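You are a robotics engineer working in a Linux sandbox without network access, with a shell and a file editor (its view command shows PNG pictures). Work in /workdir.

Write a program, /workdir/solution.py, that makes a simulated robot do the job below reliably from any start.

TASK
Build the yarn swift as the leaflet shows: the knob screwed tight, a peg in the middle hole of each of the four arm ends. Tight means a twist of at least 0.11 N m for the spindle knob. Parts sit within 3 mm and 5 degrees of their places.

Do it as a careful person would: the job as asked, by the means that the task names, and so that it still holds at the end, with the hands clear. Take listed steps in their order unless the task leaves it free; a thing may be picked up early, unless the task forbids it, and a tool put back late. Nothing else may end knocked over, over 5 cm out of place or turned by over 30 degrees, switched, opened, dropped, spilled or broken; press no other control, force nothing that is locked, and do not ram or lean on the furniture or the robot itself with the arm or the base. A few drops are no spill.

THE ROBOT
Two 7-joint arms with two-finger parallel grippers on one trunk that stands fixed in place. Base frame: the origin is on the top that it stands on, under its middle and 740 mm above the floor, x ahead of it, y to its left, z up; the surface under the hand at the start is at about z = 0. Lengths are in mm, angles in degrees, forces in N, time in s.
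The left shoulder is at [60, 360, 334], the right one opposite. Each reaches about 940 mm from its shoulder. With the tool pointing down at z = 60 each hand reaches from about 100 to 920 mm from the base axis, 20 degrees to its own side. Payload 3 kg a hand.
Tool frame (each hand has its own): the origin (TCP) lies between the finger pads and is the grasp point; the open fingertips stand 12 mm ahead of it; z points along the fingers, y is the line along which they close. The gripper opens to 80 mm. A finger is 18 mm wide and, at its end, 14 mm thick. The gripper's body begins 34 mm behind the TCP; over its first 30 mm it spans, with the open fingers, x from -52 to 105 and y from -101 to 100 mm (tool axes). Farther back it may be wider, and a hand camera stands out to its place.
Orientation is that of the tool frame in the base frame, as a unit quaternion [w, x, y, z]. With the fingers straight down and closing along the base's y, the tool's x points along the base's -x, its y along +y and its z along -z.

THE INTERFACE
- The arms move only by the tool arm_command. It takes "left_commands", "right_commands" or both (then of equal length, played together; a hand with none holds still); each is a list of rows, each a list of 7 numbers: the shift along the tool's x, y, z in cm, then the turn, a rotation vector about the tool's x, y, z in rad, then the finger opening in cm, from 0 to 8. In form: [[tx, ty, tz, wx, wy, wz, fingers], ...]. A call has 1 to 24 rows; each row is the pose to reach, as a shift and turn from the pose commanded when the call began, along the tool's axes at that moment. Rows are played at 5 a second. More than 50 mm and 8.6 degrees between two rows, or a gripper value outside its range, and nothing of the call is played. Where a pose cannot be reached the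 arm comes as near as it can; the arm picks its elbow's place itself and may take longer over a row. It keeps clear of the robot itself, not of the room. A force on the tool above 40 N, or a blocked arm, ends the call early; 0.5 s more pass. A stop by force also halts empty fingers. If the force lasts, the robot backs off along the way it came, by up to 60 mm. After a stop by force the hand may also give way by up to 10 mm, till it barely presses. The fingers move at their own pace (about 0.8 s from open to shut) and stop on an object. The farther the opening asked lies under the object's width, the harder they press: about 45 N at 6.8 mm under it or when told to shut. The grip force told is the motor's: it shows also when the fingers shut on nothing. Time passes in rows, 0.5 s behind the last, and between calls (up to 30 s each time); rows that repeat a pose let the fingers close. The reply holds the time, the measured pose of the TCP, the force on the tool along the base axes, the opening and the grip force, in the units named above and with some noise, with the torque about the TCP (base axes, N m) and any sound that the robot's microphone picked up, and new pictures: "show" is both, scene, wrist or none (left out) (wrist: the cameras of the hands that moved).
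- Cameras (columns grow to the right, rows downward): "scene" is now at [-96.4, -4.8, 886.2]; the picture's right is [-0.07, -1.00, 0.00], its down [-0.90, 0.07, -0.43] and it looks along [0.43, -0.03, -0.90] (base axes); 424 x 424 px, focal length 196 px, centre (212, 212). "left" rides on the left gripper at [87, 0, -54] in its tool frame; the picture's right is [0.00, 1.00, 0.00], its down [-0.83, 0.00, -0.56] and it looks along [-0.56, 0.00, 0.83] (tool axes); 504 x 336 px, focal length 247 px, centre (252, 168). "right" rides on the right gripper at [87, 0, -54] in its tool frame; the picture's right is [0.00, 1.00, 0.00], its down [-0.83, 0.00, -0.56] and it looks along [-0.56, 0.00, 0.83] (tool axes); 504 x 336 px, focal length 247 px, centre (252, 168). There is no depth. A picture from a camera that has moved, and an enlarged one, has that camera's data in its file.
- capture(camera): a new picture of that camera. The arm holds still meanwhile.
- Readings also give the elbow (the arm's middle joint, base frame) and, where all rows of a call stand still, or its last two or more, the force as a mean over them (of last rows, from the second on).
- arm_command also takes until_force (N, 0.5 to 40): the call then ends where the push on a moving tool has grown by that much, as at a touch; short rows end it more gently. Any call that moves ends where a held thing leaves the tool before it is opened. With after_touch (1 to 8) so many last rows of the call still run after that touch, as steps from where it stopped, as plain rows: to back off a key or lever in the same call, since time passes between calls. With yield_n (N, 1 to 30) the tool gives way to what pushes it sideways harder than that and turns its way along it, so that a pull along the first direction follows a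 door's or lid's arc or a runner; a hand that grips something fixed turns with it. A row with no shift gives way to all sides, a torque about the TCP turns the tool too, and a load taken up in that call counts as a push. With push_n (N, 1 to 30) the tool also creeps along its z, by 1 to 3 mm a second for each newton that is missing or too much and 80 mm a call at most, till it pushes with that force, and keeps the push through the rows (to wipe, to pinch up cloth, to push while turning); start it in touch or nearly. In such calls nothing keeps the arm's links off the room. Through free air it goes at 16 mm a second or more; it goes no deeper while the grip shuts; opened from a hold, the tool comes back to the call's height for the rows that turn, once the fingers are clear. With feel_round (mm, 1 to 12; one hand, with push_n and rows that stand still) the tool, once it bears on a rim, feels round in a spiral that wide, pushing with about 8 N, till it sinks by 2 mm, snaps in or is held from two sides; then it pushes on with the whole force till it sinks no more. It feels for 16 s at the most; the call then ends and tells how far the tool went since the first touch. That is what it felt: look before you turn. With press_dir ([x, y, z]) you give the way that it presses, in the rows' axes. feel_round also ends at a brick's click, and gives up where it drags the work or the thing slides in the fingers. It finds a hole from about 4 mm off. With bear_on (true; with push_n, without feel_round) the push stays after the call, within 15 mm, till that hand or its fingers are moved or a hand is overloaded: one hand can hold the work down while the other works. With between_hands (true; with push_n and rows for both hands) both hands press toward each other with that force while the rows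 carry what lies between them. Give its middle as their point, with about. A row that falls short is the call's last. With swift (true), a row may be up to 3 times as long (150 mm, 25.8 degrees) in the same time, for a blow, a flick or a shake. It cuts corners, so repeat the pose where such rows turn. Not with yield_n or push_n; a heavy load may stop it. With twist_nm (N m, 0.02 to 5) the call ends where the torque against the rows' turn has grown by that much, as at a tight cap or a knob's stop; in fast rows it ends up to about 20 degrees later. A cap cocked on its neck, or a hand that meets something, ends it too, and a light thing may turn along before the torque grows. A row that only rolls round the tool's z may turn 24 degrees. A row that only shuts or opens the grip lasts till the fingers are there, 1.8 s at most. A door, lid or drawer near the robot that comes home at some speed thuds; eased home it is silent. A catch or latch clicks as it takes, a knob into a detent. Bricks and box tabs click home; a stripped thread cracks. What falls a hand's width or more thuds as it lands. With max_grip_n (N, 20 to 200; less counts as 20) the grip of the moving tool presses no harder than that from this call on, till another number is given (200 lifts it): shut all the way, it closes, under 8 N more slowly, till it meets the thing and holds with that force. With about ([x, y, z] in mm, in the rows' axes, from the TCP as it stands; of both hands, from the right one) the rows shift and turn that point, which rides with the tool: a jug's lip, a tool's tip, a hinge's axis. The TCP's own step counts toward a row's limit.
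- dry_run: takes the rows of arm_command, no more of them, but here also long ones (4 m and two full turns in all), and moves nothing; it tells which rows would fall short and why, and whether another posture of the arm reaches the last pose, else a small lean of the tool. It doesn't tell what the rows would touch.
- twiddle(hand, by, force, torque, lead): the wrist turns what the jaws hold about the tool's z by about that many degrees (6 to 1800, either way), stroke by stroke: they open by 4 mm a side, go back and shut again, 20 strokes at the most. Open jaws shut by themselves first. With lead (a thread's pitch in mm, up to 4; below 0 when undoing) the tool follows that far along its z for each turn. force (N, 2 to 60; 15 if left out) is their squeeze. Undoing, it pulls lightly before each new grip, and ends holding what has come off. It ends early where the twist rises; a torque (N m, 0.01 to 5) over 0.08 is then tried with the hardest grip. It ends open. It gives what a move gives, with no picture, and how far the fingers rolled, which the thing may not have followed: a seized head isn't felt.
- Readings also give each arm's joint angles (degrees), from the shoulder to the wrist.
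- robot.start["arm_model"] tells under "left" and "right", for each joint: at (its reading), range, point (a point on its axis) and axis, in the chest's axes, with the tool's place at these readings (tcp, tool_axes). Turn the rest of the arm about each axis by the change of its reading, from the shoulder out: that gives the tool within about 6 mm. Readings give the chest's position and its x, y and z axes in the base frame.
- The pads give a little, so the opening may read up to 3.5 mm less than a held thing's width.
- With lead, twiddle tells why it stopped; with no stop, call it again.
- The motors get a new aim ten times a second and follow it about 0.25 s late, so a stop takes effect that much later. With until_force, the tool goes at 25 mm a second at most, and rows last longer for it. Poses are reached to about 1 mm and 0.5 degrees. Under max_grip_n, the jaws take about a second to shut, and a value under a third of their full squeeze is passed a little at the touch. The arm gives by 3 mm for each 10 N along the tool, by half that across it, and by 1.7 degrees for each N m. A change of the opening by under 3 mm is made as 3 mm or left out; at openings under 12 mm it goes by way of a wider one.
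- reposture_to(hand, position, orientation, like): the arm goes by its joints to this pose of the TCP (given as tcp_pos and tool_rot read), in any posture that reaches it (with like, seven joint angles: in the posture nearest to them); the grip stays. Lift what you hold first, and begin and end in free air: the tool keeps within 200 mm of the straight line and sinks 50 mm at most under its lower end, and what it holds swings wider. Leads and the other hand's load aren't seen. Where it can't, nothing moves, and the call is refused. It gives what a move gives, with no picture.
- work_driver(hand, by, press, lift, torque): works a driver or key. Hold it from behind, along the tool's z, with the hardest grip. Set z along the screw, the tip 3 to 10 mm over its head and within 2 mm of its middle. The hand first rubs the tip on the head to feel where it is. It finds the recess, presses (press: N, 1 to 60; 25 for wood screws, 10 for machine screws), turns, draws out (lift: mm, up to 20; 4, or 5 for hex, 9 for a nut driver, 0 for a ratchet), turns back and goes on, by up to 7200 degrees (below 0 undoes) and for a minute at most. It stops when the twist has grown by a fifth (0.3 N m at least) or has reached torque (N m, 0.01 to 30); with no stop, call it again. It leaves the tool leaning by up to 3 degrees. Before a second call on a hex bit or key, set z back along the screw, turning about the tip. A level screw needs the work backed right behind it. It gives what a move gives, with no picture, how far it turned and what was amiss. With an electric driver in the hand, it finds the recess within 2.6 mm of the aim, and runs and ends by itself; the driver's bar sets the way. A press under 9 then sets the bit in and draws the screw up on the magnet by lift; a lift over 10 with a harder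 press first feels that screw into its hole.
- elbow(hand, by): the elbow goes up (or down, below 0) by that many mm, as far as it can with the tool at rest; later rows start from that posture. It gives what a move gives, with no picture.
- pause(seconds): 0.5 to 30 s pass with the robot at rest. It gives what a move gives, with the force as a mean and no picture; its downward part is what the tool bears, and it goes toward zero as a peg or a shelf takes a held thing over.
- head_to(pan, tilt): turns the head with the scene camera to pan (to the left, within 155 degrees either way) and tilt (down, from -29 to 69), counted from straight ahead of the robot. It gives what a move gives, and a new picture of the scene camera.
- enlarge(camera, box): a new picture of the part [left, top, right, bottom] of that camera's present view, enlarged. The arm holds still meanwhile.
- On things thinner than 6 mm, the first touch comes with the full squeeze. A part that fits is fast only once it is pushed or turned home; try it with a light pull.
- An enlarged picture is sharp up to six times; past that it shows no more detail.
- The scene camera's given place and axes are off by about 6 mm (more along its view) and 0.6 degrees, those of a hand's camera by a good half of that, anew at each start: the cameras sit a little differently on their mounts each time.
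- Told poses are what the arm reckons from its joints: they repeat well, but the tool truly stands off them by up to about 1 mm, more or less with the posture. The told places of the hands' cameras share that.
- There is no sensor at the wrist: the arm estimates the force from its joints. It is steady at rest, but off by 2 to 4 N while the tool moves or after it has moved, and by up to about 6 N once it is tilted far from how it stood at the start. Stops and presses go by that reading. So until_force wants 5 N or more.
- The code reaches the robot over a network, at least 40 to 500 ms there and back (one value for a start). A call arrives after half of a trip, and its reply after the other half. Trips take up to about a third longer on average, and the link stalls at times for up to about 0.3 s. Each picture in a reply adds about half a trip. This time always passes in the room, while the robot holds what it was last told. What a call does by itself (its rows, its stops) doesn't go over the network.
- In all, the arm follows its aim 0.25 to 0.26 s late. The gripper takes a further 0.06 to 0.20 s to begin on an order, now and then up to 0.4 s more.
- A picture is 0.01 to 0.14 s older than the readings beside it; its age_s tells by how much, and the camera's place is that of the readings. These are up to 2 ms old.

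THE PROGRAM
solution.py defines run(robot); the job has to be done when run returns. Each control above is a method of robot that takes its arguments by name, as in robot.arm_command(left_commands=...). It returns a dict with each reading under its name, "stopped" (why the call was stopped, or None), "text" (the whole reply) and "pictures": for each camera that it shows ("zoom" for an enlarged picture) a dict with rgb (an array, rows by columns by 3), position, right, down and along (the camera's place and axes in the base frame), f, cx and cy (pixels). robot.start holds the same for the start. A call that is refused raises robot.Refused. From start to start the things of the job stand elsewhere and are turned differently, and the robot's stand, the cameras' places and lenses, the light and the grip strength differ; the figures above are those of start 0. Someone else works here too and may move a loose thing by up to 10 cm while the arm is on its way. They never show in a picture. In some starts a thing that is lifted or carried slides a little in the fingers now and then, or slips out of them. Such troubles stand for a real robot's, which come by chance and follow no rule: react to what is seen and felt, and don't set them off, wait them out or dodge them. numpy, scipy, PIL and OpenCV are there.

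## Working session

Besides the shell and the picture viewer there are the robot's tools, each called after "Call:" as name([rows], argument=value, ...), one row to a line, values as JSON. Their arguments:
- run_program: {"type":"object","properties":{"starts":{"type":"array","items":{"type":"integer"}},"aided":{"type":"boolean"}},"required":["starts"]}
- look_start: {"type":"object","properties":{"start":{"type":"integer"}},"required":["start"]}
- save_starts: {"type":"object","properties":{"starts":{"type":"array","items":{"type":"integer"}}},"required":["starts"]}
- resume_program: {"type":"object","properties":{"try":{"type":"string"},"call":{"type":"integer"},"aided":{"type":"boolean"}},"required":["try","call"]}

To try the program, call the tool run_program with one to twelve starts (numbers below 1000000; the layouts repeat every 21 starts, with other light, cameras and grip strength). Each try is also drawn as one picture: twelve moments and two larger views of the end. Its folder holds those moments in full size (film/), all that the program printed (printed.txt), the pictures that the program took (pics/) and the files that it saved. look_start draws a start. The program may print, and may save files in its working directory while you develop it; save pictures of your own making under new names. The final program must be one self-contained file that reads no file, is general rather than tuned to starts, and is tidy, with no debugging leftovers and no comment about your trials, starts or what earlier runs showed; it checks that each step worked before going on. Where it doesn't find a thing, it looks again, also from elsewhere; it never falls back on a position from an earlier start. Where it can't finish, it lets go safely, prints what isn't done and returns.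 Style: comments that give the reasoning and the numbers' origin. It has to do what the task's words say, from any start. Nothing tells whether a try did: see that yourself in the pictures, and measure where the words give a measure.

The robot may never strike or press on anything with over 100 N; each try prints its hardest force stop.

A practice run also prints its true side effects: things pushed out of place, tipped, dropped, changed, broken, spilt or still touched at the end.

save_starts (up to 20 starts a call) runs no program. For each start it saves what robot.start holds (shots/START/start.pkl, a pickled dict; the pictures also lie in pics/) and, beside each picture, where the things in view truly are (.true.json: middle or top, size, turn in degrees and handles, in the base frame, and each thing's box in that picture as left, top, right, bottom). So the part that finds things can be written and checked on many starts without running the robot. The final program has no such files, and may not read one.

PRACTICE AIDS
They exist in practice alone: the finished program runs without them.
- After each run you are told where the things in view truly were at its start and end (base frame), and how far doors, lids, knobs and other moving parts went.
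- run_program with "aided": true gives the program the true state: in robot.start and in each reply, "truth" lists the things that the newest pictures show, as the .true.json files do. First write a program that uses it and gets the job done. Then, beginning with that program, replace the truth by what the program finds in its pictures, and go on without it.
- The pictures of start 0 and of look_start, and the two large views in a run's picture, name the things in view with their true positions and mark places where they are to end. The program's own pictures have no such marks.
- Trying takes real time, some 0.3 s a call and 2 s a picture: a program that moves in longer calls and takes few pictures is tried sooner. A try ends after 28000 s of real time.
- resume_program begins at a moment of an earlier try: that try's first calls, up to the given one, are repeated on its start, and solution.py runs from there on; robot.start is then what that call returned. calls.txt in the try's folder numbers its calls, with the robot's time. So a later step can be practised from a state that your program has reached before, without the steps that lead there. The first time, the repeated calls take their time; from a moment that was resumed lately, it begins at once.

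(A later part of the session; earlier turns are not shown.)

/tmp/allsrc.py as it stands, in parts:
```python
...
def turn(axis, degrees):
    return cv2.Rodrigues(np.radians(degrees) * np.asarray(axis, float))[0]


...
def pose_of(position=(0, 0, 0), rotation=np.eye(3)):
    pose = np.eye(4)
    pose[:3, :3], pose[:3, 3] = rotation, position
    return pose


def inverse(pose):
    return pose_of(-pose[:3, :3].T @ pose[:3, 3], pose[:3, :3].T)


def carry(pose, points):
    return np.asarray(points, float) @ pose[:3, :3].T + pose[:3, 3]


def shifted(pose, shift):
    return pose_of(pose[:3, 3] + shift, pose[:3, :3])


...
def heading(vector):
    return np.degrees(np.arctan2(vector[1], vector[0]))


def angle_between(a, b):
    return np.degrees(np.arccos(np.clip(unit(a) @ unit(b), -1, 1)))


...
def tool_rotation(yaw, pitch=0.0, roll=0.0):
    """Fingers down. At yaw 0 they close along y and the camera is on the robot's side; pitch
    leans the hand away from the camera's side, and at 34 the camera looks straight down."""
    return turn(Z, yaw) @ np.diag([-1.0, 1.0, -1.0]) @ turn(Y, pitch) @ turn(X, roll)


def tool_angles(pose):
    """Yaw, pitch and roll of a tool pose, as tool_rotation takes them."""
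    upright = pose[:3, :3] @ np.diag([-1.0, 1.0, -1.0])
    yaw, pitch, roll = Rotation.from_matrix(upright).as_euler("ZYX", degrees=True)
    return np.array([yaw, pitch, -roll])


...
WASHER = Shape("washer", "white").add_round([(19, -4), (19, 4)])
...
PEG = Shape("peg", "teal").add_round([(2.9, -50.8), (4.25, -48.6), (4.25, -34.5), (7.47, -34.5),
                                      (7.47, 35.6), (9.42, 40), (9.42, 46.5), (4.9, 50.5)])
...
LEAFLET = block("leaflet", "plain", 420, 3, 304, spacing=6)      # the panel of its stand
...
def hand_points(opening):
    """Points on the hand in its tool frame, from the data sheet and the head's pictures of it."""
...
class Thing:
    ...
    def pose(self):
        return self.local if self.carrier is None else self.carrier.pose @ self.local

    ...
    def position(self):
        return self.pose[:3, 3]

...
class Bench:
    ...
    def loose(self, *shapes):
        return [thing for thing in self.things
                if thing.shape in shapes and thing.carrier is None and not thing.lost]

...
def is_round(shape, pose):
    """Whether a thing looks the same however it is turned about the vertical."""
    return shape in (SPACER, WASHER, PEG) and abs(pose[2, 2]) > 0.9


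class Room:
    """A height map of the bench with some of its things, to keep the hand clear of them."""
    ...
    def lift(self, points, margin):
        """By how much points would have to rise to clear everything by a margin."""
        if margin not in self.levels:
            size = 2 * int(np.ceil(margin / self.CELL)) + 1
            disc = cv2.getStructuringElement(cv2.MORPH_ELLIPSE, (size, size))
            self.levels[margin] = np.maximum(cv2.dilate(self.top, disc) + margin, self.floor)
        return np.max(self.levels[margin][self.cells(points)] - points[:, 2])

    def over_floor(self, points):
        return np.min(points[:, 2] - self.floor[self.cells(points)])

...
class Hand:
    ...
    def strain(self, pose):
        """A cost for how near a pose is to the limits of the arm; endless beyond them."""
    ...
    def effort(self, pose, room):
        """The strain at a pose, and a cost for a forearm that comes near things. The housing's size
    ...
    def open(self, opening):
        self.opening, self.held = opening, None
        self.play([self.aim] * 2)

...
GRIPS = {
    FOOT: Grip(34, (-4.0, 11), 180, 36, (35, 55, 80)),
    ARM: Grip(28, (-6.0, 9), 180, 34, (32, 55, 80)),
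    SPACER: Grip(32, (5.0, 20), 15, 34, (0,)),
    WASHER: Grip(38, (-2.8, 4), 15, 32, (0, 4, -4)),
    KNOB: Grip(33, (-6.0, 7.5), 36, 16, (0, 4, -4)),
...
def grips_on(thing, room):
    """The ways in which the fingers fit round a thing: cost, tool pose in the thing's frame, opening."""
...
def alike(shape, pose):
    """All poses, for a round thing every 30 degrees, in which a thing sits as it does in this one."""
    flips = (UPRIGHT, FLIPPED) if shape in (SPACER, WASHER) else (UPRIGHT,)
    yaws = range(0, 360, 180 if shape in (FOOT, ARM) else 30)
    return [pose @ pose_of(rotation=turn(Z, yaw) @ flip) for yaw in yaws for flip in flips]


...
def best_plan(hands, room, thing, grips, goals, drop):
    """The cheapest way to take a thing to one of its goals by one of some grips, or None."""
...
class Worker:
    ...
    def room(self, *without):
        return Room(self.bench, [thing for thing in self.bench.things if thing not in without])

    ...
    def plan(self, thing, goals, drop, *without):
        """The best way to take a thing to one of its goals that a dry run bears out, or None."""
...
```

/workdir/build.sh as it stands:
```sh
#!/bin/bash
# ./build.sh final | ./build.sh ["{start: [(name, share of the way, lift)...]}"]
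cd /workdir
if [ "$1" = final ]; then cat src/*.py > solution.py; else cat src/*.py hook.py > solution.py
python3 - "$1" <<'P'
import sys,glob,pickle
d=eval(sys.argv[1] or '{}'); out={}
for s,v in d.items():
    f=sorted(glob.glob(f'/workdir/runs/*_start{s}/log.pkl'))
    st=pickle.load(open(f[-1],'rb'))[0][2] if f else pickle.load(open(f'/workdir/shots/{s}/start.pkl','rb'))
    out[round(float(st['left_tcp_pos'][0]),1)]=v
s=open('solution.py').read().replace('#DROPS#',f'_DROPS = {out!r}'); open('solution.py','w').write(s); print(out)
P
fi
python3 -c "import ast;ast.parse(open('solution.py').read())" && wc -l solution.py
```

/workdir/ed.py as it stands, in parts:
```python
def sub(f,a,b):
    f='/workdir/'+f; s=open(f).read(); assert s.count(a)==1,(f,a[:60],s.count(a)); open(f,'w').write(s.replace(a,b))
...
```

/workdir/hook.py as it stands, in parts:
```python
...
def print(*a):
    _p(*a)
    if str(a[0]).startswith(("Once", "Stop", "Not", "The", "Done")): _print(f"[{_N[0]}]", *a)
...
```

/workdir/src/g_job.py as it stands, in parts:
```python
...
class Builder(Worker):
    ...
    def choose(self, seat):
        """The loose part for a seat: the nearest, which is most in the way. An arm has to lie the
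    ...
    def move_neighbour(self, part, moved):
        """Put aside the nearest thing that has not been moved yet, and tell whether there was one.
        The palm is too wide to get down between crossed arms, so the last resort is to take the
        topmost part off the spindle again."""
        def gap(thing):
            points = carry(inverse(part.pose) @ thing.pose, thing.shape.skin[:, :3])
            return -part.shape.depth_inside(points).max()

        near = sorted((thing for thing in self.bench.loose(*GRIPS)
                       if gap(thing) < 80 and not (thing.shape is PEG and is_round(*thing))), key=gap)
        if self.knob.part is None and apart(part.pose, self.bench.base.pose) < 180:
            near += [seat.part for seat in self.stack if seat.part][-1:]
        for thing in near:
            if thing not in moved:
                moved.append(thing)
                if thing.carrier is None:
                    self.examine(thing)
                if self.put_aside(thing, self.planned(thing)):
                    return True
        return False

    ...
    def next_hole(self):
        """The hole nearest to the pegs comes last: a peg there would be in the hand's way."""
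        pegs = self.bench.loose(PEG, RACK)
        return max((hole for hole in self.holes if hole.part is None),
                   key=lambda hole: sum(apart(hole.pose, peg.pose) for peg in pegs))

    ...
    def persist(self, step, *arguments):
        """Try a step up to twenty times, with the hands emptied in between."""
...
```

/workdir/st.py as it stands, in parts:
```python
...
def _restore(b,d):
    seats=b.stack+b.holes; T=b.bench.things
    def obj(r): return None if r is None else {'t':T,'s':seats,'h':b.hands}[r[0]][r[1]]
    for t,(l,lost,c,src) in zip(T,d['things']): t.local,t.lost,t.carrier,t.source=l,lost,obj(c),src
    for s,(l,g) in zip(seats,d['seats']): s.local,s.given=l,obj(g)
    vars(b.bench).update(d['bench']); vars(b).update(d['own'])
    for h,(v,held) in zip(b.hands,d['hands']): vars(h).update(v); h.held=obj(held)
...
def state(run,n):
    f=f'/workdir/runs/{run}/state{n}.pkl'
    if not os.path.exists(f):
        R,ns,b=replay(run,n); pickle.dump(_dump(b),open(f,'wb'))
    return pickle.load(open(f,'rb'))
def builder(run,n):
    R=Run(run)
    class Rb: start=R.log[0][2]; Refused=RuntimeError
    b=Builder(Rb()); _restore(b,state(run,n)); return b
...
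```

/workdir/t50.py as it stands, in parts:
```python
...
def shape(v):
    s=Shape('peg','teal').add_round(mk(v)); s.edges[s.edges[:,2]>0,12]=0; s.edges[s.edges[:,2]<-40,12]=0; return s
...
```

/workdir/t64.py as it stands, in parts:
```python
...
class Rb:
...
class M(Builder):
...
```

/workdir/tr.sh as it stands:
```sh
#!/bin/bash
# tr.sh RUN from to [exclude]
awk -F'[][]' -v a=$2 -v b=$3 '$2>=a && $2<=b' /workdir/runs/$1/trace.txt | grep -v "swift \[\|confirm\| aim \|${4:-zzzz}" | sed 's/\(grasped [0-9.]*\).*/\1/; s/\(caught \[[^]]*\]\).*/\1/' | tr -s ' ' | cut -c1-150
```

```bash
cd /workdir && cat src/d_hand.py
```

```text
# ---------------------------------------------------------------------------------------------
# The hands
# ---------------------------------------------------------------------------------------------

class Hand:
    """One arm. Rows count from the commanded pose, which no reading gives, so it is kept here."""

    def __init__(self, robot, side):
        self.robot, self.side = robot, side
        self.outward = 1 if side == "left" else -1
        self.shoulder = np.add(robot.start["chest position"], robot.start["arm_model"][side]["point"][0])
        self.correction = np.eye(4)          # of the camera's told place
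        self.out_of_reach = []               # poses at which the latest dry runs fell short
        self.parked, self.tangled, self.held = False, False, None
        self.note(robot.start)
        self.aim, self.opening = self.pose, 80

    def note(self, reply):
        w, x, y, z = reply[self.side + "_tool_rot"]
        self.pose = pose_of(reply[self.side + "_tcp_pos"], Rotation.from_quat([x, y, z, w]).as_matrix())
        self.force = np.array(reply[self.side + "_contact_force"])
        self.torque = np.array(reply[self.side + "_torque"])
        self.width = reply[self.side + "_grip_width"]
        self.reply = reply

    def rows(self, poses):
        moves = [inverse(self.aim) @ pose for pose in poses]
        rows = [[*move[:3, 3] / 10, *Rotation.from_matrix(move[:3, :3]).as_rotvec(), self.opening / 10]
                for move in moves]
        return {self.side + "_commands": np.array(rows).tolist()}

    def play(self, poses, **options):
        """Run through poses. False if a touch that the options ask for ends it early."""
        self.parked = False
        for start in range(0, len(poses), 20):      # 20 rows turn by less than half a turn
            some = poses[start:start + 20]
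            self.note(self.robot.arm_command(**self.rows(some), **options))
            stopped = self.reply["stopped"]
            self.aim = self.pose if stopped else some[-1]
            if self.held is not None and self.width < 0.6 * GRIPS[self.held.shape].width:
                thing, self.held = self.held, None
                thing.forget()
                raise Trouble(f"the {thing.shape.name} slipped out of the fingers")
            if stopped and not options.keys() & {"until_force", "twist_nm"}:
                raise Trouble(f"the {self.side} arm was stopped: {stopped}")
            if stopped:
                return False
        return True

    def easiest_yaw(self, position):
        """The yaw at which the last joint is in the middle of its range of -209 to 119 degrees."""
        return heading(position - self.shoulder) - 45 * self.outward

    def coordinates(self, pose):
        """Position, yaw, pitch and roll, with the yaw counted the way the wrist has to turn."""
        yaw, pitch, roll = tool_angles(pose)
        easiest = self.easiest_yaw(pose[:3, 3])
        return np.array([*pose[:3, 3], easiest + wrap(yaw - easiest), pitch, roll])

    def wrist(self, pose):
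        """Where the wrist's joint is and which way the forearm points, with the elbow up. By the
        arm model, that joint is 207 mm behind the TCP and 88 mm off its axis, the upper arm and
        the forearm are 326 and 393 mm long, and the forearm's axis is 12 degrees off its line."""
        axis, behind = pose[:3, 2], carry(pose, -207 * Z)
        forearm = unit(behind - self.shoulder - 320 * Z)
        for _ in range(3):
            wrist = behind - 88 * unit(forearm - axis * (forearm @ axis))
            reach = wrist - self.shoulder
            length = np.linalg.norm(reach)
            bend = np.degrees(np.arccos(np.clip((length ** 2 + 393 ** 2 - 326 ** 2) / (786 * length), -1, 1)))
            forearm = turn(unit(np.cross(Z, reach)), bend + 12) @ unit(reach)
        return wrist, forearm

    def is_cramped(self, wrist):
        """The elbow folds no further than to bring the wrist within 213 mm of the shoulder. A wrist
        that is lower than the shoulder has to be able to rise past it."""
        reach = wrist - self.shoulder
        return np.linalg.norm([*reach[:2], max(reach[2], 0)]) < 222

    def strain(self, pose):
        """A cost for how near a pose is to the limits of the arm; endless beyond them."""
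        if angle_between(pose[:3, 2], -Z) > 81 or any(
                apart(pose, other) < 40 and turned_by(pose, other) < 25 for other in self.out_of_reach):
            return np.inf
        wrist, forearm = self.wrist(pose)
        hinge = np.cross(forearm, pose[:3, 2])
        roll = angle_between(hinge, np.cross(Z, wrist - self.shoulder))      # joints 5, 6 and 7
        bend = angle_between(forearm, pose[:3, 2])
        twist = abs(wrap(heading(hinge @ pose[:3, :3]) - 90 + 45 * self.outward))
        stretch = np.linalg.norm(wrist - self.shoulder)
        if twist > 150 or roll > 130 or bend < 10 or stretch > 712 or self.is_cramped(wrist):
            return np.inf
        inward = -self.outward * heading(wrist - self.shoulder)      # at 90 degrees stands the other arm
        return (3 * (twist / 125) ** 4 + (roll / 50) ** 2 + 3 * (max(0, 60 - bend) / 35) ** 4
                + 3 * ((stretch - 460) / 220) ** 4 + (max(0, inward - 60) / 5) ** 2)

    def forearm(self, pose):
        """Points on the underside of the forearm, which is some 70 mm thick each way, and on that
        of the housing of the wrist's hinge, which stands out by twice that on one side."""
        wrist, forearm = self.wrist(pose)
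        bowl = np.vstack([radius * circle(radius // 2 + 1) - np.sqrt(70 ** 2 - radius ** 2) * Z
                          for radius in range(0, 71, 14)])
        return (np.vstack([wrist - back * forearm + bowl for back in (0, 60, 120)]),
                wrist + 70 * unit(np.cross(forearm, pose[:3, 2])) + bowl)

    def effort(self, pose, room):
        """The strain at a pose, and a cost for a forearm that comes near things. The housing's size
        is a generous guess, so it weighs against a pose but does not rule it out."""
        cost = self.strain(pose)
        if cost < np.inf:
            forearm, housing = self.forearm(pose)
            cost += room.crowding(forearm) + max(0, room.lift(housing, 20)) / 3
        return cost

    def raise_elbow(self):
        """The elbow wanders off sideways over many moves, and the wrist then works near its limits."""
        side = unit(np.cross(Z, self.wrist(self.pose)[0] - self.shoulder))
        if abs(side @ (self.reply[self.side + "_elbow"] - self.shoulder)) > 110:
            self.note(self.robot.elbow(hand=self.side, by=200))

    def path(self, start, goal, mm=40.0, degrees=8.0):
        a, b = self.coordinates(start), self.coordinates(goal)
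        yaw, pitch, roll = np.abs(b - a)[3:]
        count = int(max(apart(start, goal) / mm, np.hypot(yaw + roll, pitch) / degrees)) + 1
        return [pose_of(c[:3], tool_rotation(*c[3:])) for c in np.linspace(a, b, count + 1)[1:]]

    def move(self, goal, mm=40.0, degrees=8.0, **options):
        return self.play(self.path(self.aim, goal, mm, degrees), **options)

    def roll(self, angle, rows, **options):
        turns = np.linspace(0, angle, rows + 1)[1:]
        return self.play([self.aim @ pose_of(rotation=turn(Z, part)) for part in turns], **options)

    def glide(self, goal, mm=40.0, degrees=8.0):
        """A move through free air, after which a plain miss shows that the aim was not as kept."""
        self.move(goal, mm, degrees)
        self.tangled = apart(self.aim, self.pose) > 15 or turned_by(self.aim, self.pose) > 10
        if apart(self.aim, self.pose) > 1.2 or turned_by(self.aim, self.pose) > 0.4:
            self.aim = self.pose
        if self.tangled:
            raise Trouble(f"the {self.side} arm has run into its limits")

    def untangle(self):
        """Rise into free air and go by the joints back to a posture like the first one."""
        self.tangled = False
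        self.move(pose_of([*self.aim[:2, 3], 400], self.aim[:3, :3]))
        self.note(self.robot.reposture_to(hand=self.side, position=[500, 300 * self.outward, 400],
                                          orientation=[0, 0, 1, 0],
                                          like=list(self.robot.start[self.side + "_joint angles"])))
        self.aim = self.pose

    def settle(self, goal, mm=20.0):
        """Go to a pose in free air as exactly as the joints' friction allows."""
        self.glide(goal, mm)
        for _ in range(4):
            miss = goal[:3, 3] - self.pose[:3, 3]
            if np.linalg.norm(miss * [1, 1, 0.4]) < 0.45:
                return
            self.aim = shifted(self.aim, 0.7 * (self.pose[:3, 3] - self.aim[:3, 3]))
            self.glide(goal)
        if apart(goal, self.pose) > 2:
            raise Trouble(f"the {self.side} hand does not get to its place")

    def reaches(self, *poses):
        """Whether the arm can come down on some poses, one after the other."""
        way = [self.aim]
        for pose in poses:
            way += [raised(pose, 260), pose]
            rows = [row for start, goal in itertools.pairwise(way) for row in self.path(start, goal, 1000, 90)]
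            if "every row is in reach" not in self.robot.dry_run(**self.rows(rows[:24]))["text"]:
                self.out_of_reach.append(pose)
                return False
            way.append(raised(pose, 260))
        return True

    def open(self, opening):
        self.opening, self.held = opening, None
        self.play([self.aim] * 2)

    def reach_down(self, tool):
        """Bring the open fingers down the last 40 mm, gently enough to stop at a touch."""
        self.settle(shifted(tool, 40 * Z))
        if not self.move(tool, until_force=8) and self.pose[2, 3] > tool[2, 3] + 2.5:
            raise Trouble("the fingers met something on their way down")

    def shut_on(self, shape):
        self.opening = 0
        self.play([self.aim] * 2)
        # The pads give, so the opening may read 3.5 mm under the width.
        if not -4.5 < self.width - GRIPS[shape].width < 2:
            raise Trouble(f"the fingers did not shut on the {shape.name}")

    def look(self):
        self.play([self.aim], show="wrist")
        return Picture(self.reply["pictures"][self.side], self.correction, self.pose, self.width)

    def zoom(self, picture, point, radius):
        """An enlargement of the picture just taken, round a point."""
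        corners = point + radius * grid((-1.5, 1.5), (-1, 1), [0]) @ picture.camera[:3, :3].T
        reply = self.robot.enlarge(camera=self.side, box=picture.box_around(corners))
        return Picture(reply["pictures"]["zoom"], self.correction, self.pose, self.width)

    def points(self):
        """Points on the hand and on what it holds, in the tool frame."""
        if self.held is None:
            return hand_points(self.opening)
        load = carry(self.held.local, self.held.shape.skin[:, :3])
        return np.vstack([hand_points(round(self.width)), load])


def viewpoint(point, yaw, pitch, distance):
    """The tool pose at which the hand camera looks at a point from a distance."""
    rotation = tool_rotation(yaw, pitch)
    return pose_of(point - rotation @ (LENS + distance * turn(Y, -CAMERA_LEAN) @ Z), rotation)
```

```bash
cd /workdir && ./tr.sh 043_start11 150 260 && cat t64.py | head -60
```

```text
[164] inserted entry 89 end 15.7 at 15.7 off [0.4 0.2] caught []
[168] sits spacer True [-0. 0.2 0.2] tilt 1.1 q 0.96
[176] examine washer [357.5 168.3 10.9] yaw -0.3 tilt 26.5 moved [ 2.6 -3.7 2.5] lost []
[176] Once more: the washer is hemmed in.
[184] examine washer [357.5 168.5 11.2] yaw -2.8 tilt 26.5 moved [-0. 0.2 0.3] lost []
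[189] plan right cost 68.7 open 50 pick [352.2 168.8 21.8 163.6 1.7 6.8] place [514.7 -19.3 88.8 134.9 -24. -0. ]
[201] grasped 36.7
[205] in hand [ 0.2 0.5 -0.8] [ 0.3 -0.5 -0.1] s 0.95
[227] inserted entry 49 end 2.7 at 2.5 off [-0.2 -0. ] caught []
[231] sits washer True [ 0.3 0.1 -0. ] tilt 0.1 q 0.88
[235] examine arm [ 564.5 -313.4 20. ] yaw 88.9 tilt 0.0 moved [-0.3 -0.5 0. ] lost []
[237] plan right cost 5.8 open 40 pick [ 565.5 -258.4 29. 88.9 34. 0. ] place [475.6 19.5 99. 134.9 34. -0. ]
[245] grasped 27.7
[249] in hand [0. 0.4 0.1] [-0.1 -0.3 -0.2] s 0.97
"""synthetic: a part lies somewhere round the swift; can the logic get it to its seat?"""
from dv import *
import collections as C
class Rb:
    Refused=RuntimeError
    def __init__(s,st): s.start=pickle.load(open(f'/workdir/shots/{st}/start.pkl','rb'))
Hand.reaches=lambda s,*p:True
class M(Builder):
    def examine(s,t): pass
    def find_lost(s): pass
    def use(s,h): return h
    def grasp(s,t,pl):
        h=pl.hand; h.pose=h.aim=t.pose@pl.grip; h.held=t; t.source=t.pose; t.put(t.pose,h); h.look=lambda:None
        def mv(g,**k): h.pose=h.aim=shifted(g,3*Z)
        h.move=mv; h.open=lambda o:setattr(h,'held',None); return h
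    def travel(s,h,g,o=None): h.pose=h.aim=g
    def fit_in_hand(s,*a): pass
    def put_down(s,h,*a): s.acts.append('aside '+h.held.shape.name); Builder.put_down(s,h,*a)
    def swing(s,yaw):
        axis,bar=s.bench.base.position,s.mounted(ARM)[-1]; angle=wrap(yaw-heading(s.wheel.local[:3,0]),180)
        ways=[c+h.strain(bar.pose@g)+h.strain(swung(bar.pose@g,axis,angle)) for c,g,o in grips_on(bar,s.room(bar)) for h in s.hands]
        if min(ways,default=np.inf)==np.inf: raise Trouble('no swing')
        s.acts.append('swing'); s.wheel.put(swung(s.wheel.pose,axis,angle),s.bench.base)
    def carry_swift(s,g): s.acts.append(f'carry {apart(g,s.bench.base.pose):.0f}'); s.bench.base.put(g)
    def mount(s,seat):
        if seat.part: return
        h,pl=s.fetch(seat); t=h.held; h.held=None; seat.give(t,(pl.place@t.local)[:3,:3])
def scene(st,k):
    b=M(Rb(st)); b.acts=[]; T=truths(st); B=b.bench
    B.board=[p for s,p in T if s is BOARD][0]
    for s,p in T:
        for t in B.things:
            if t.shape is s and t.lost: t.put(p); break
    pegs=B.loose(PEG); B.things[KIT.index(RACK)].put(pose_of([*np.mean([p.position for p in pegs],0)[:2],21],turn(Z,heading(pegs[0].position-pegs[1].position))))
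    b.home=B.base.pose; b.tight=k==7
    for seat in b.stack[:k]:
        seat.give(b.choose(seat),seat.pose[:3,:3])
    return b
if __name__=='__main__':
  rng=np.random.default_rng(int(sys.argv[1])); N=int(sys.argv[2]); ks=eval(sys.argv[3])
  _pr=print
  for k in ks:
    for i in range(N):
        st=int(rng.choice([int(s) for s in sorted(os.listdir("shots")) if int(s)<10 and s!="3"])); b=scene(st,k); B=b.bench
        seat=b.stack[k] if k<7 else b.next_hole(); part=b.choose(seat); o=B.besides(part); src_=part.position
        low=Room(B,[t for t in o if t.position[2]<60])
        while True:
            p=src_+(seat.position-src_)*rng.uniform(0.3,1)+rng.normal(0,30,3); rests=RESTS[part.shape][part.shape is PEG:]; r,h,_=rests[-1]
            pose=pose_of([p[0],p[1],B.ground(p[None])[0]+h],turn(Z,rng.uniform(0,360))@r)
            top=low.top[low.cells(p)]
            if 0<low.lift(pose[None,:3,3]-h*Z,2)<25 and part.shape is WASHER and apart(pose,B.base.pose)>40: pose=shifted(pose,Z*(low.lift(pose[None,:3,3]-h*Z,2)-2))
            pts=carry(pose,part.shape.skin[:,:3])
            if all(t.shape.depth_inside(carry(inverse(t.pose),pts)).max()<0.5 for t in o): break
        part.put(pose); t0=time.time(); msgs=[]
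        sys.modules["dv"].print=lambda *a: msgs.append(a[0])
        if k==7: b.choose=lambda seat:part
        try: b.persist(b.stack_up,seat) if k<7 else b.persist(b.mount,seat); ok='ok  '
        except Trouble: ok='FAIL'
        _pr(ok,k,st,part.shape.name,(pose[:3,3]-B.base.position).round(),f'r {np.hypot(*(pose[:3,3]-B.base.position)[:2]):.0f} tilt {angle_between(pose[:3,2],Z):.0f}',b.acts[:7],f'{time.time()-t0:.0f}s',msgs[-1][11:] if ok=='FAIL' else '',flush=True)
```

```bash
cd /workdir && ls runs/042_start11/pics | grep png | sed -n 35,60p | tr '\n' ' '; sed -n 165,200p runs/042_start11/calls.txt | tr '\n' ';'
```

```text
187_right.png 192_left.png 196_left.png 201_left.png 205_left.png 209_left.png 214_left.png 218_left.png 222_left.png 227_left.png 231_left.png 235_left.png 239_left.png 244_left.png 248_left.png 252_left.png 256_left.png 261_left.png 265_left.png 269_left.png 274_left.png 278_left.png 282_left.png 286_left.png 291_left.png 295_left.png 165 259.0 s arm_command;166 259.9 s arm_command;167 261.4 s arm_command;168 262.4 s arm_command;169 263.1 s arm_command;170 266.0 s arm_command;171 267.6 s arm_command;172 268.3 s arm_command;173 269.1 s arm_command;174 269.9 s arm_command;175 271.5 s arm_command;176 272.4 s arm_command;177 273.2 s arm_command;178 276.0 s arm_command;179 277.6 s arm_command;180 278.3 s arm_command;181 279.1 s arm_command;182 279.9 s arm_command;183 281.5 s arm_command;184 282.4 s arm_command;185 283.2 s arm_command;186 286.0 s arm_command;187 287.6 s arm_command;188 288.3 s arm_command;189 289.1 s arm_command;190 289.9 s arm_command;191 291.6 s arm_command;192 292.6 s arm_command;193 293.3 s arm_command;194 296.0 s arm_command;195 297.8 s arm_command;196 298.5 s arm_command;197 299.2 s arm_command;198 300.1 s arm_command;199 301.6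 s arm_command;200 302.4 s arm_command;
```

```bash
cd /workdir && python3 - <<'P'
from PIL import Image
f=['runs/042_start11/pics/%s_left.png'%n for n in (192,196)]
ims=[Image.open(x).convert('RGB') for x in f]
o=Image.new('RGB',(1008,336)); o.paste(ims[0],(0,0)); o.paste(ims[1],(504,0)); o.resize((1260,420)).save('/tmp/last.png')
P
cat > t70.py <<'P'
from st import *
b=builder('043_start11',176)
B=b.bench
for t in B.things: print(t.shape.name,t.position.round(1),round(heading(t.pose[:3,0]),1),round(angle_between(t.pose[:3,2],Z),1),t.pose[:3,2].round(2),t.lost)
w=min(B.loose(WASHER),key=lambda t:t.position[0]); room=b.room(w)
G=list(grips_on(w,room)); print(len(G))
for c,g,o in sorted(G,key=first):
    T=w.pose@g
    print(f'{c:.1f}',o,tool_angles(T).round(),[ (round(h.strain(T),1),round(h.effort(T,room),1)) for h in b.hands])
P
python3 t70.py
```

```text
leaflet [208.5 -16.  129. ] -99.1 29.8 [-0.49  0.08  0.87] False
foot with spindle [514.7 -19.3  22. ] 89.9 0.0 [ 0. -0.  1.] False
cross foot [514.7 -19.3  22. ] 179.9 180.0 [-0.  0. -1.] False
arm [ 564.9 -312.9   20. ] 88.9 0.0 [-0. -0.  1.] False
arm [622.7 217.3  11.4] 89.8 179.5 [-0.   -0.01 -1.  ] False
peg [415.6 286.3  65.5] 0.4 0.0 [ 0. -0.  1.] False
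peg [415.  340.7  63.5] -0.0 1.7 [-0.02 -0.02  1.  ] False
peg [415.4 228.   65.5] 0.1 0.0 [ 0. -0.  1.] False
peg [415.3 169.7  65.5] -0.2 0.0 [0. 0. 1.] False
peg rack [416.3 257.2  16.8] 89.5 1.9 [-0.    0.03  1.  ] False
spacer [514.7 -19.3  53. ] 59.9 0.0 [ 0. -0.  1.] False
washer [357.5 168.3  10.9] -0.3 26.5 [-0.45 -0.    0.9 ] False
washer [ 514.7 -310.5   15. ] -0.2 0.0 [0. 0. 1.] False
knob [515.3 279.6  21.5] 28.2 0.0 [-0. -0.  1.] False
0
```

View /tmp/last.png

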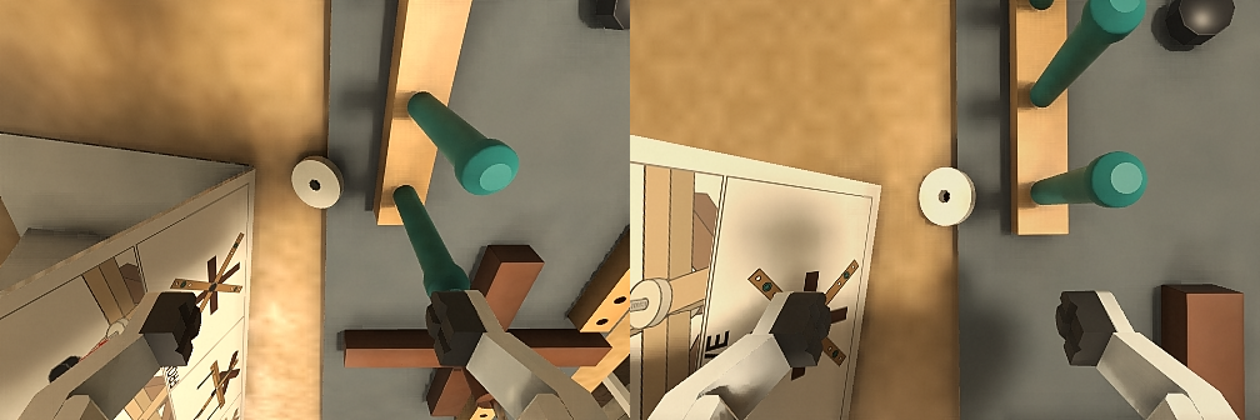

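```bash
cd /workdir && cat > t71.py <<'P'
from st import *
b=builder('043_start11',176)
B=b.bench
w=min(B.loose(WASHER),key=lambda t:t.position[0]); room=b.room(w)
def clearance(pts):
    for m in (16,10,8,6,4,2):
        if room.lift(pts,m)<=0.01: return m
    return 0
grip=GRIPS[WASHER]
for roll in (0,):
  print('roll',roll)
  print('yaw  '+' '.join(f'{p:3d}' for p in range(-48,49,4)))
  for yaw in range(0,360,5):
    row=[]
    for pitch in range(-48,49,4):
        best=0
        for offset in (0,4,-4):
            height = grip.band[0] + 12 * np.cos(np.radians(pitch)) + 9 * abs(np.sin(np.radians(pitch)))
            frame = w.pose @ pose_of(rotation=turn(Z, yaw))
            tool = frame @ pose_of((offset, 0, height), tool_rotation(0, pitch,roll))
            if angle_between(tool[:3, 2], -Z) > 53: continue
            least = max(0.0, -room.over_floor(carry(tool, hand_points(grip.width + 12))))
            held=shifted(tool,least*Z)
            line = np.outer(np.arange(*grip.band, 0.5), Z)
            x, _, z = carry(inverse(held) @ frame, line).T
            if np.sum((np.abs(x) < 9) & (z < 12)) < 8: best=best or -1; continue
            c=clearance(carry(held,hand_points(grip.width+6)))
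            best=max(best,c)
        row.append(best)
    if max(row)>0: print(f'{yaw:4d} '+' '.join('  .' if c==0 else '  f' if c<0 else f'{c:3d}' for c in row))
P
python3 t71.py; cat shots/11/pics/*scene*.true.json 2>/dev/null | head -5; ls shots
```

```text
roll 0
yaw  -48 -44 -40 -36 -32 -28 -24 -20 -16 -12  -8  -4   0   4   8  12  16  20  24  28  32  36  40  44  48
 160   .   .   .   f   f   f   f   2   4   4   .   f   .   .   .   .   .   .   .   .   .   .   .   .   .
0
1
2
21
22
23
24
25
26
27
28
29
3
30
4
42
43
44
45
46
47
48
49
5
50
51
6
7
8
9
```

Call:
save_starts(starts=[10,11,12,13,14,15,16,17,18,19,20])

```text
shots/10: start.pkl, pics/000_scene.true.json, pics/000_right.true.json, pics/000_left.true.json
shots/11: start.pkl, pics/000_scene.true.json, pics/000_right.true.json, pics/000_left.true.json
shots/12: start.pkl, pics/000_scene.true.json, pics/000_right.true.json, pics/000_left.true.json
shots/13: start.pkl, pics/000_scene.true.json, pics/000_right.true.json, pics/000_left.true.json
shots/14: start.pkl, pics/000_scene.true.json, pics/000_right.true.json, pics/000_left.true.json
shots/15: start.pkl, pics/000_scene.true.json, pics/000_right.true.json, pics/000_left.true.json
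shots/16: start.pkl, pics/000_scene.true.json, pics/000_right.true.json, pics/000_left.true.json
shots/17: start.pkl, pics/000_scene.true.json, pics/000_right.true.json, pics/000_left.true.json
shots/18: start.pkl, pics/000_scene.true.json, pics/000_right.true.json, pics/000_left.true.json
shots/19: start.pkl, pics/000_scene.true.json, pics/000_right.true.json, pics/000_left.true.json
shots/20: start.pkl, pics/000_scene.true.json, pics/000_right.true.json, pics/000_left.true.json
```

```bash
cd /workdir && cat > t72.py <<'P'
from st import *
b=builder('043_start11',176)
B=b.bench
print(B.board[:3,3],heading(B.board[:3,0]))
w=min(B.loose(WASHER),key=lambda t:t.position[0])
pegs=sorted(B.loose(PEG),key=lambda p:p.position[1])
rooms={'L':Room(B,B.loose(LEAFLET)),**{str(i+1):Room(B,[p]) for i,p in enumerate(pegs)}}
room=b.room(w)
grip=GRIPS[WASHER]
P=range(-48,49,8)
print('yaw  '+' '.join(f'{p:5d}' for p in P))
for yaw in range(0,360,15):
    row=[]
    for pitch in P:
        height = grip.band[0] + 12 * np.cos(np.radians(pitch)) + 9 * abs(np.sin(np.radians(pitch)))
        frame = w.pose @ pose_of(rotation=turn(Z, yaw))
        tool = frame @ pose_of((0, 0, height), tool_rotation(0, pitch))
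        if angle_between(tool[:3, 2], -Z) > 53: row.append('/'); continue
        least = max(0.0, -room.over_floor(carry(tool, hand_points(grip.width + 12))))
        held=shifted(tool,least*Z)
        line = np.outer(np.arange(*grip.band, 0.5), Z)
        x, _, z = carry(inverse(held) @ frame, line).T
        s='f' if np.sum((np.abs(x) < 9) & (z < 12)) < 8 else ''
        pts=carry(held,hand_points(grip.width+6))
        s+=''.join(k for k,r in rooms.items() if r.lift(pts,2)>0.01)
        row.append(s or 'OK')
    print(f'{yaw:4d} '+' '.join(f'{c:>5}' for c in row))
for k in range(0,3):
    r=b.room(w,*pegs[:k]); G=list(grips_on(w,r)); seat=b.stack[2]
    pl=best_plan(b.hands,r,w,G,alike(*seat),seat.drop)
    print(k,len(G),pl and (round(pl.cost,1),pl.hand.side,tool_angles(w.pose@pl.grip).round()))
P
python3 t72.py; grep -h "plan" runs/0{37,38,39,40}_*/trace.txt | grep -v '?' | awk '{print $5}' | sort -n | awk '{a[NR]=$1} END{print NR, a[int(NR*.5)], a[int(NR*.9)], a[int(NR*.97)], a[NR-5],a[NR-2], a[NR]}'
```

```text
[514.57 -20.54   5.5 ] 89.91888620757081
yaw    -48   -40   -32   -24   -16    -8     0     8    16    24    32    40    48
   0     /     /     /    fL    fL     L     L     L     L   fL1    L1    12    12
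  15     /     /     /    fL    fL     L L1234 L1234     L    L1 L1234 L1234 fL1234
  30     /     /     /    fL    fL    fL    fL    fL     L     L    L1    12  f123
  45     /     /     /    fL    fL    fL    fL    fL    fL   fL1    f1   f12   f12
  60     /     /    fL    fL    fL    fL    fL   fL1   fL1    f1    f1    f1   f12
  75     /    fL    fL    fL    fL   fL1   fL1   fL1   fL1   fL1   fL1   f12  f123
  90     /   fL1   fL1   fL1   fL1   fL1   fL1   fL1   fL1  fL12  fL12  fL12     /
 105   fL1   fL1   fL1   fL1   fL1   fL1  fL12  fL12   fL2   fL2   fL2   fL2     /
 120   fL1   fL1   fL1  fL12  fL12  fL12   fL2   fL2   fL2   fL2   fL2     /     /
 135  fL12  fL12  fL12  fL12   fL2   fL2   fL2   fL2    fL    fL     /     /     /
 150   f12    12    12    L2   fL2   fL2    fL    fL    fL    fL     /     /     /
 165 fL1234 L1234 L1234     1     1 L1234 L1234     L    fL L1234     /     /     /
 180    12    12     1    f1     1    L1    L1    L1     L     L     /     /     /
 195 fL1234 L1234 L1234     1     1 L1234 L1234     L fL1234    fL     /     /     /
 210  f123    12    12     2     2   fL2   fL2    fL    fL    fL     /     /     /
 225   f12   f12   f12   f12   fL2   fL2   fL2    fL    fL    fL     /     /     /
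 240  f123   f13   f13   f13   fL1   fL1    fL    fL    fL    fL    fL     /     /
 255  f123  f123   fL1   fL1   fL1   fL1   fL1   fL1    fL    fL    fL    fL     /
 270     /  fL12  fL12  fL12   fL1   fL1   fL1   fL1   fL1   fL1   fL1   fL1     /
 285     /   fL2   fL2   fL2   fL2  fL12  fL12   fL1   fL1   fL1   fL1   fL1   fL1
 300     /     /   fL2   fL2   fL2   fL2   fL2  fL12  fL12  fL12   fL1   fL1   fL1
 315     /     /     /    fL    fL   fL2   fL2   fL2   fL2  fL12  fL12  fL12  fL12
 330     /     /     /    fL    fL    fL    fL   fL2   fL2    L2   L12   L12   f12
 345     /     /     /    fL    fL     L L1234 L1234     L    L1 L1234 L1234 fL1234
0 0 None
1 11 (np.float64(26.3), 'right', array([-167.,   -6.,   -7.]))
2 47 (np.float64(8.0), 'left', array([-0., 22., -0.]))
567 2.4 6.5 8.8 20.2 39.2 45.2
```

```bash
cd /workdir && python3 - <<'P'
from ed import *
sub('src/g_job.py','''        """Put aside the nearest thing that has not been moved yet, and tell whether there was one.
        The palm is too wide to get down between crossed arms, so the last resort is to take the
        topmost part off the spindle again."""''','''        """Put aside the nearest thing that has not been moved yet, and tell whether there was one.
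        Pegs leave the rack last and only if that helps, since they have to be laid on their side.
        The palm is too wide to get down between crossed arms, so the last resort is to take the
        topmost part off the spindle again."""''')
sub('src/g_job.py','''        near = sorted((thing for thing in self.bench.loose(*GRIPS)
                       if gap(thing) < 80 and not (thing.shape is PEG and is_round(*thing))), key=gap)
''','''        near = sorted((thing for thing in self.bench.loose(*GRIPS) if gap(thing) < 80), key=gap)
        racked = [thing for thing in near if thing.shape is PEG and is_round(*thing)]
        near = [thing for thing in near if thing not in racked]
        if racked and any(grips_on(part, self.room(part, *racked))):
            near += racked
''')
P
cat dv.py | head -30
cat > t73.py <<'P'
from t64 import *
import st as S
d=S.state('043_start11',176)
b=M(Rb(11)); b.acts=[]; S._restore(b,d)
for seat in b.stack[2:]:
    b.persist(b.stack_up,seat); print(seat.shape.name,b.acts,[ (p.position.round(),round(heading(p.pose[:3,2]))) for p in b.bench.loose(PEG) if not is_round(*p)]); b.acts=[]
b.tight=True
for _ in range(4):
    h=b.next_hole(); p=b.choose(h); pl=b.plan(p,alike(*h),h.drop); print(h.position.round(),p.position.round(),pl and (round(pl.cost,1),pl.hand.side,tool_angles(p.pose@pl.grip).round(),tool_angles(pl.place).round()))
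    b.persist(b.mount,h); print(b.acts); b.acts=[]
P
./build.sh >/dev/null; time python3 t73.py
```

```text
import pickle,sys,time,os
import numpy as np
src=''.join(open('/workdir/src/'+f).read() for f in sorted(os.listdir('/workdir/src')) if f.endswith('.py'))
open('/tmp/allsrc.py','w').write(src)
exec(compile(src,'/tmp/allsrc.py','exec'))
from PIL import Image
np.set_printoptions(precision=2,suppress=True,linewidth=200)
def load(s): return pickle.load(open(f'/workdir/runs/018_start{s}/data.pkl','rb'))
def toolpose(d):
    q=d['rot']; return pose_of(d['tcp'],Rotation.from_quat([q[1],q[2],q[3],q[0]]).as_matrix())
def handpic(d,corr=np.eye(4)): return Picture(d['pic'],corr,toolpose(d),d['g'])
def draw(p,items,sc=2,others=()):
    im=cv2.resize(np.clip(p.rgb,0,255).astype(np.uint8),None,fx=sc,fy=sc,interpolation=cv2.INTER_CUBIC)
    for k,(shape,pose) in enumerate(items):
        pts,n,b,_,_=p.outline(shape,pose,others); m=p.shows(pts); pts,b=pts[m],b[m]
        for u,bb in zip(p.project(pts)[0],b):
            cv2.circle(im,tuple(int(round(v)) for v in ((u+.5)*sc-.5)*16),12,(0,255,0) if bb else (255,0,255),-1,cv2.LINE_AA,4)
    return im
def sheet(ims,cols,out='/tmp/a.png'):
    h=max(i.shape[0] for i in ims); w=max(i.shape[1] for i in ims)
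    M=np.zeros((h*((len(ims)+cols-1)//cols),w*cols,3),np.uint8)
    for k,i in enumerate(ims): M[k//cols*h:k//cols*h+i.shape[0],k%cols*w:k%cols*w+i.shape[1]]=i
    Image.fromarray(M).save(out)
def desc(p): return f"{p[:3,3]} yaw {heading(p[:3,0]):.2f} tilt {angle_between(p[:3,2],Z):.2f}"
Y0={1:-70,8:30,26:-20,27:-20,49:-20,23:-20}
SH={'cross foot':FOOT,'swift arm':ARM,'nylon washer':WASHER,'swift spacer':SPACER,'spindle knob':KNOB,'yarn peg':PEG,'swift foot with spindle':BASE,'grey project board':BOARD}
def tpose(t):
    c=np.array(t['centre'],float); S=SH[t['name']]
    if S is BASE: c[2]=22
    if S is BOARD: c[2]=5.5
Once more: the washer could not be taken as it lay.
washer ['aside peg', 'aside washer'] [(array([ 420., -240.,   20.]), 180)]
arm [] [(array([ 420., -240.,   20.]), 180)]
arm [] [(array([ 420., -240.,   20.]), 180)]
washer [] [(array([ 420., -240.,   20.]), 180)]
knob [] [(array([ 420., -240.,   20.]), 180)]
[ 624. -129.  133.] [ 420. -240.   20.] None
Once more: the peg could not be taken as it lay.
['aside peg']
[ 405. -129.  134.] [ 420. -320.   20.] (np.float64(13.2), 'right', array([-0., 50., -0.]), array([135., -40.,  -0.]))
[]
[624.  90. 133.] [416. 286.  66.] (np.float64(2.8), 'left', array([-45.,  16.,   0.]), array([-90.,  16.,   0.]))
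[]
[405.  90. 134.] [415. 341.  63.] (np.float64(2.5), 'left', array([ 0., 23., -1.]), array([-45.,  24.,   0.]))
[]
real	0m27.940s
user	0m34.597s
sys	0m0.827s
```

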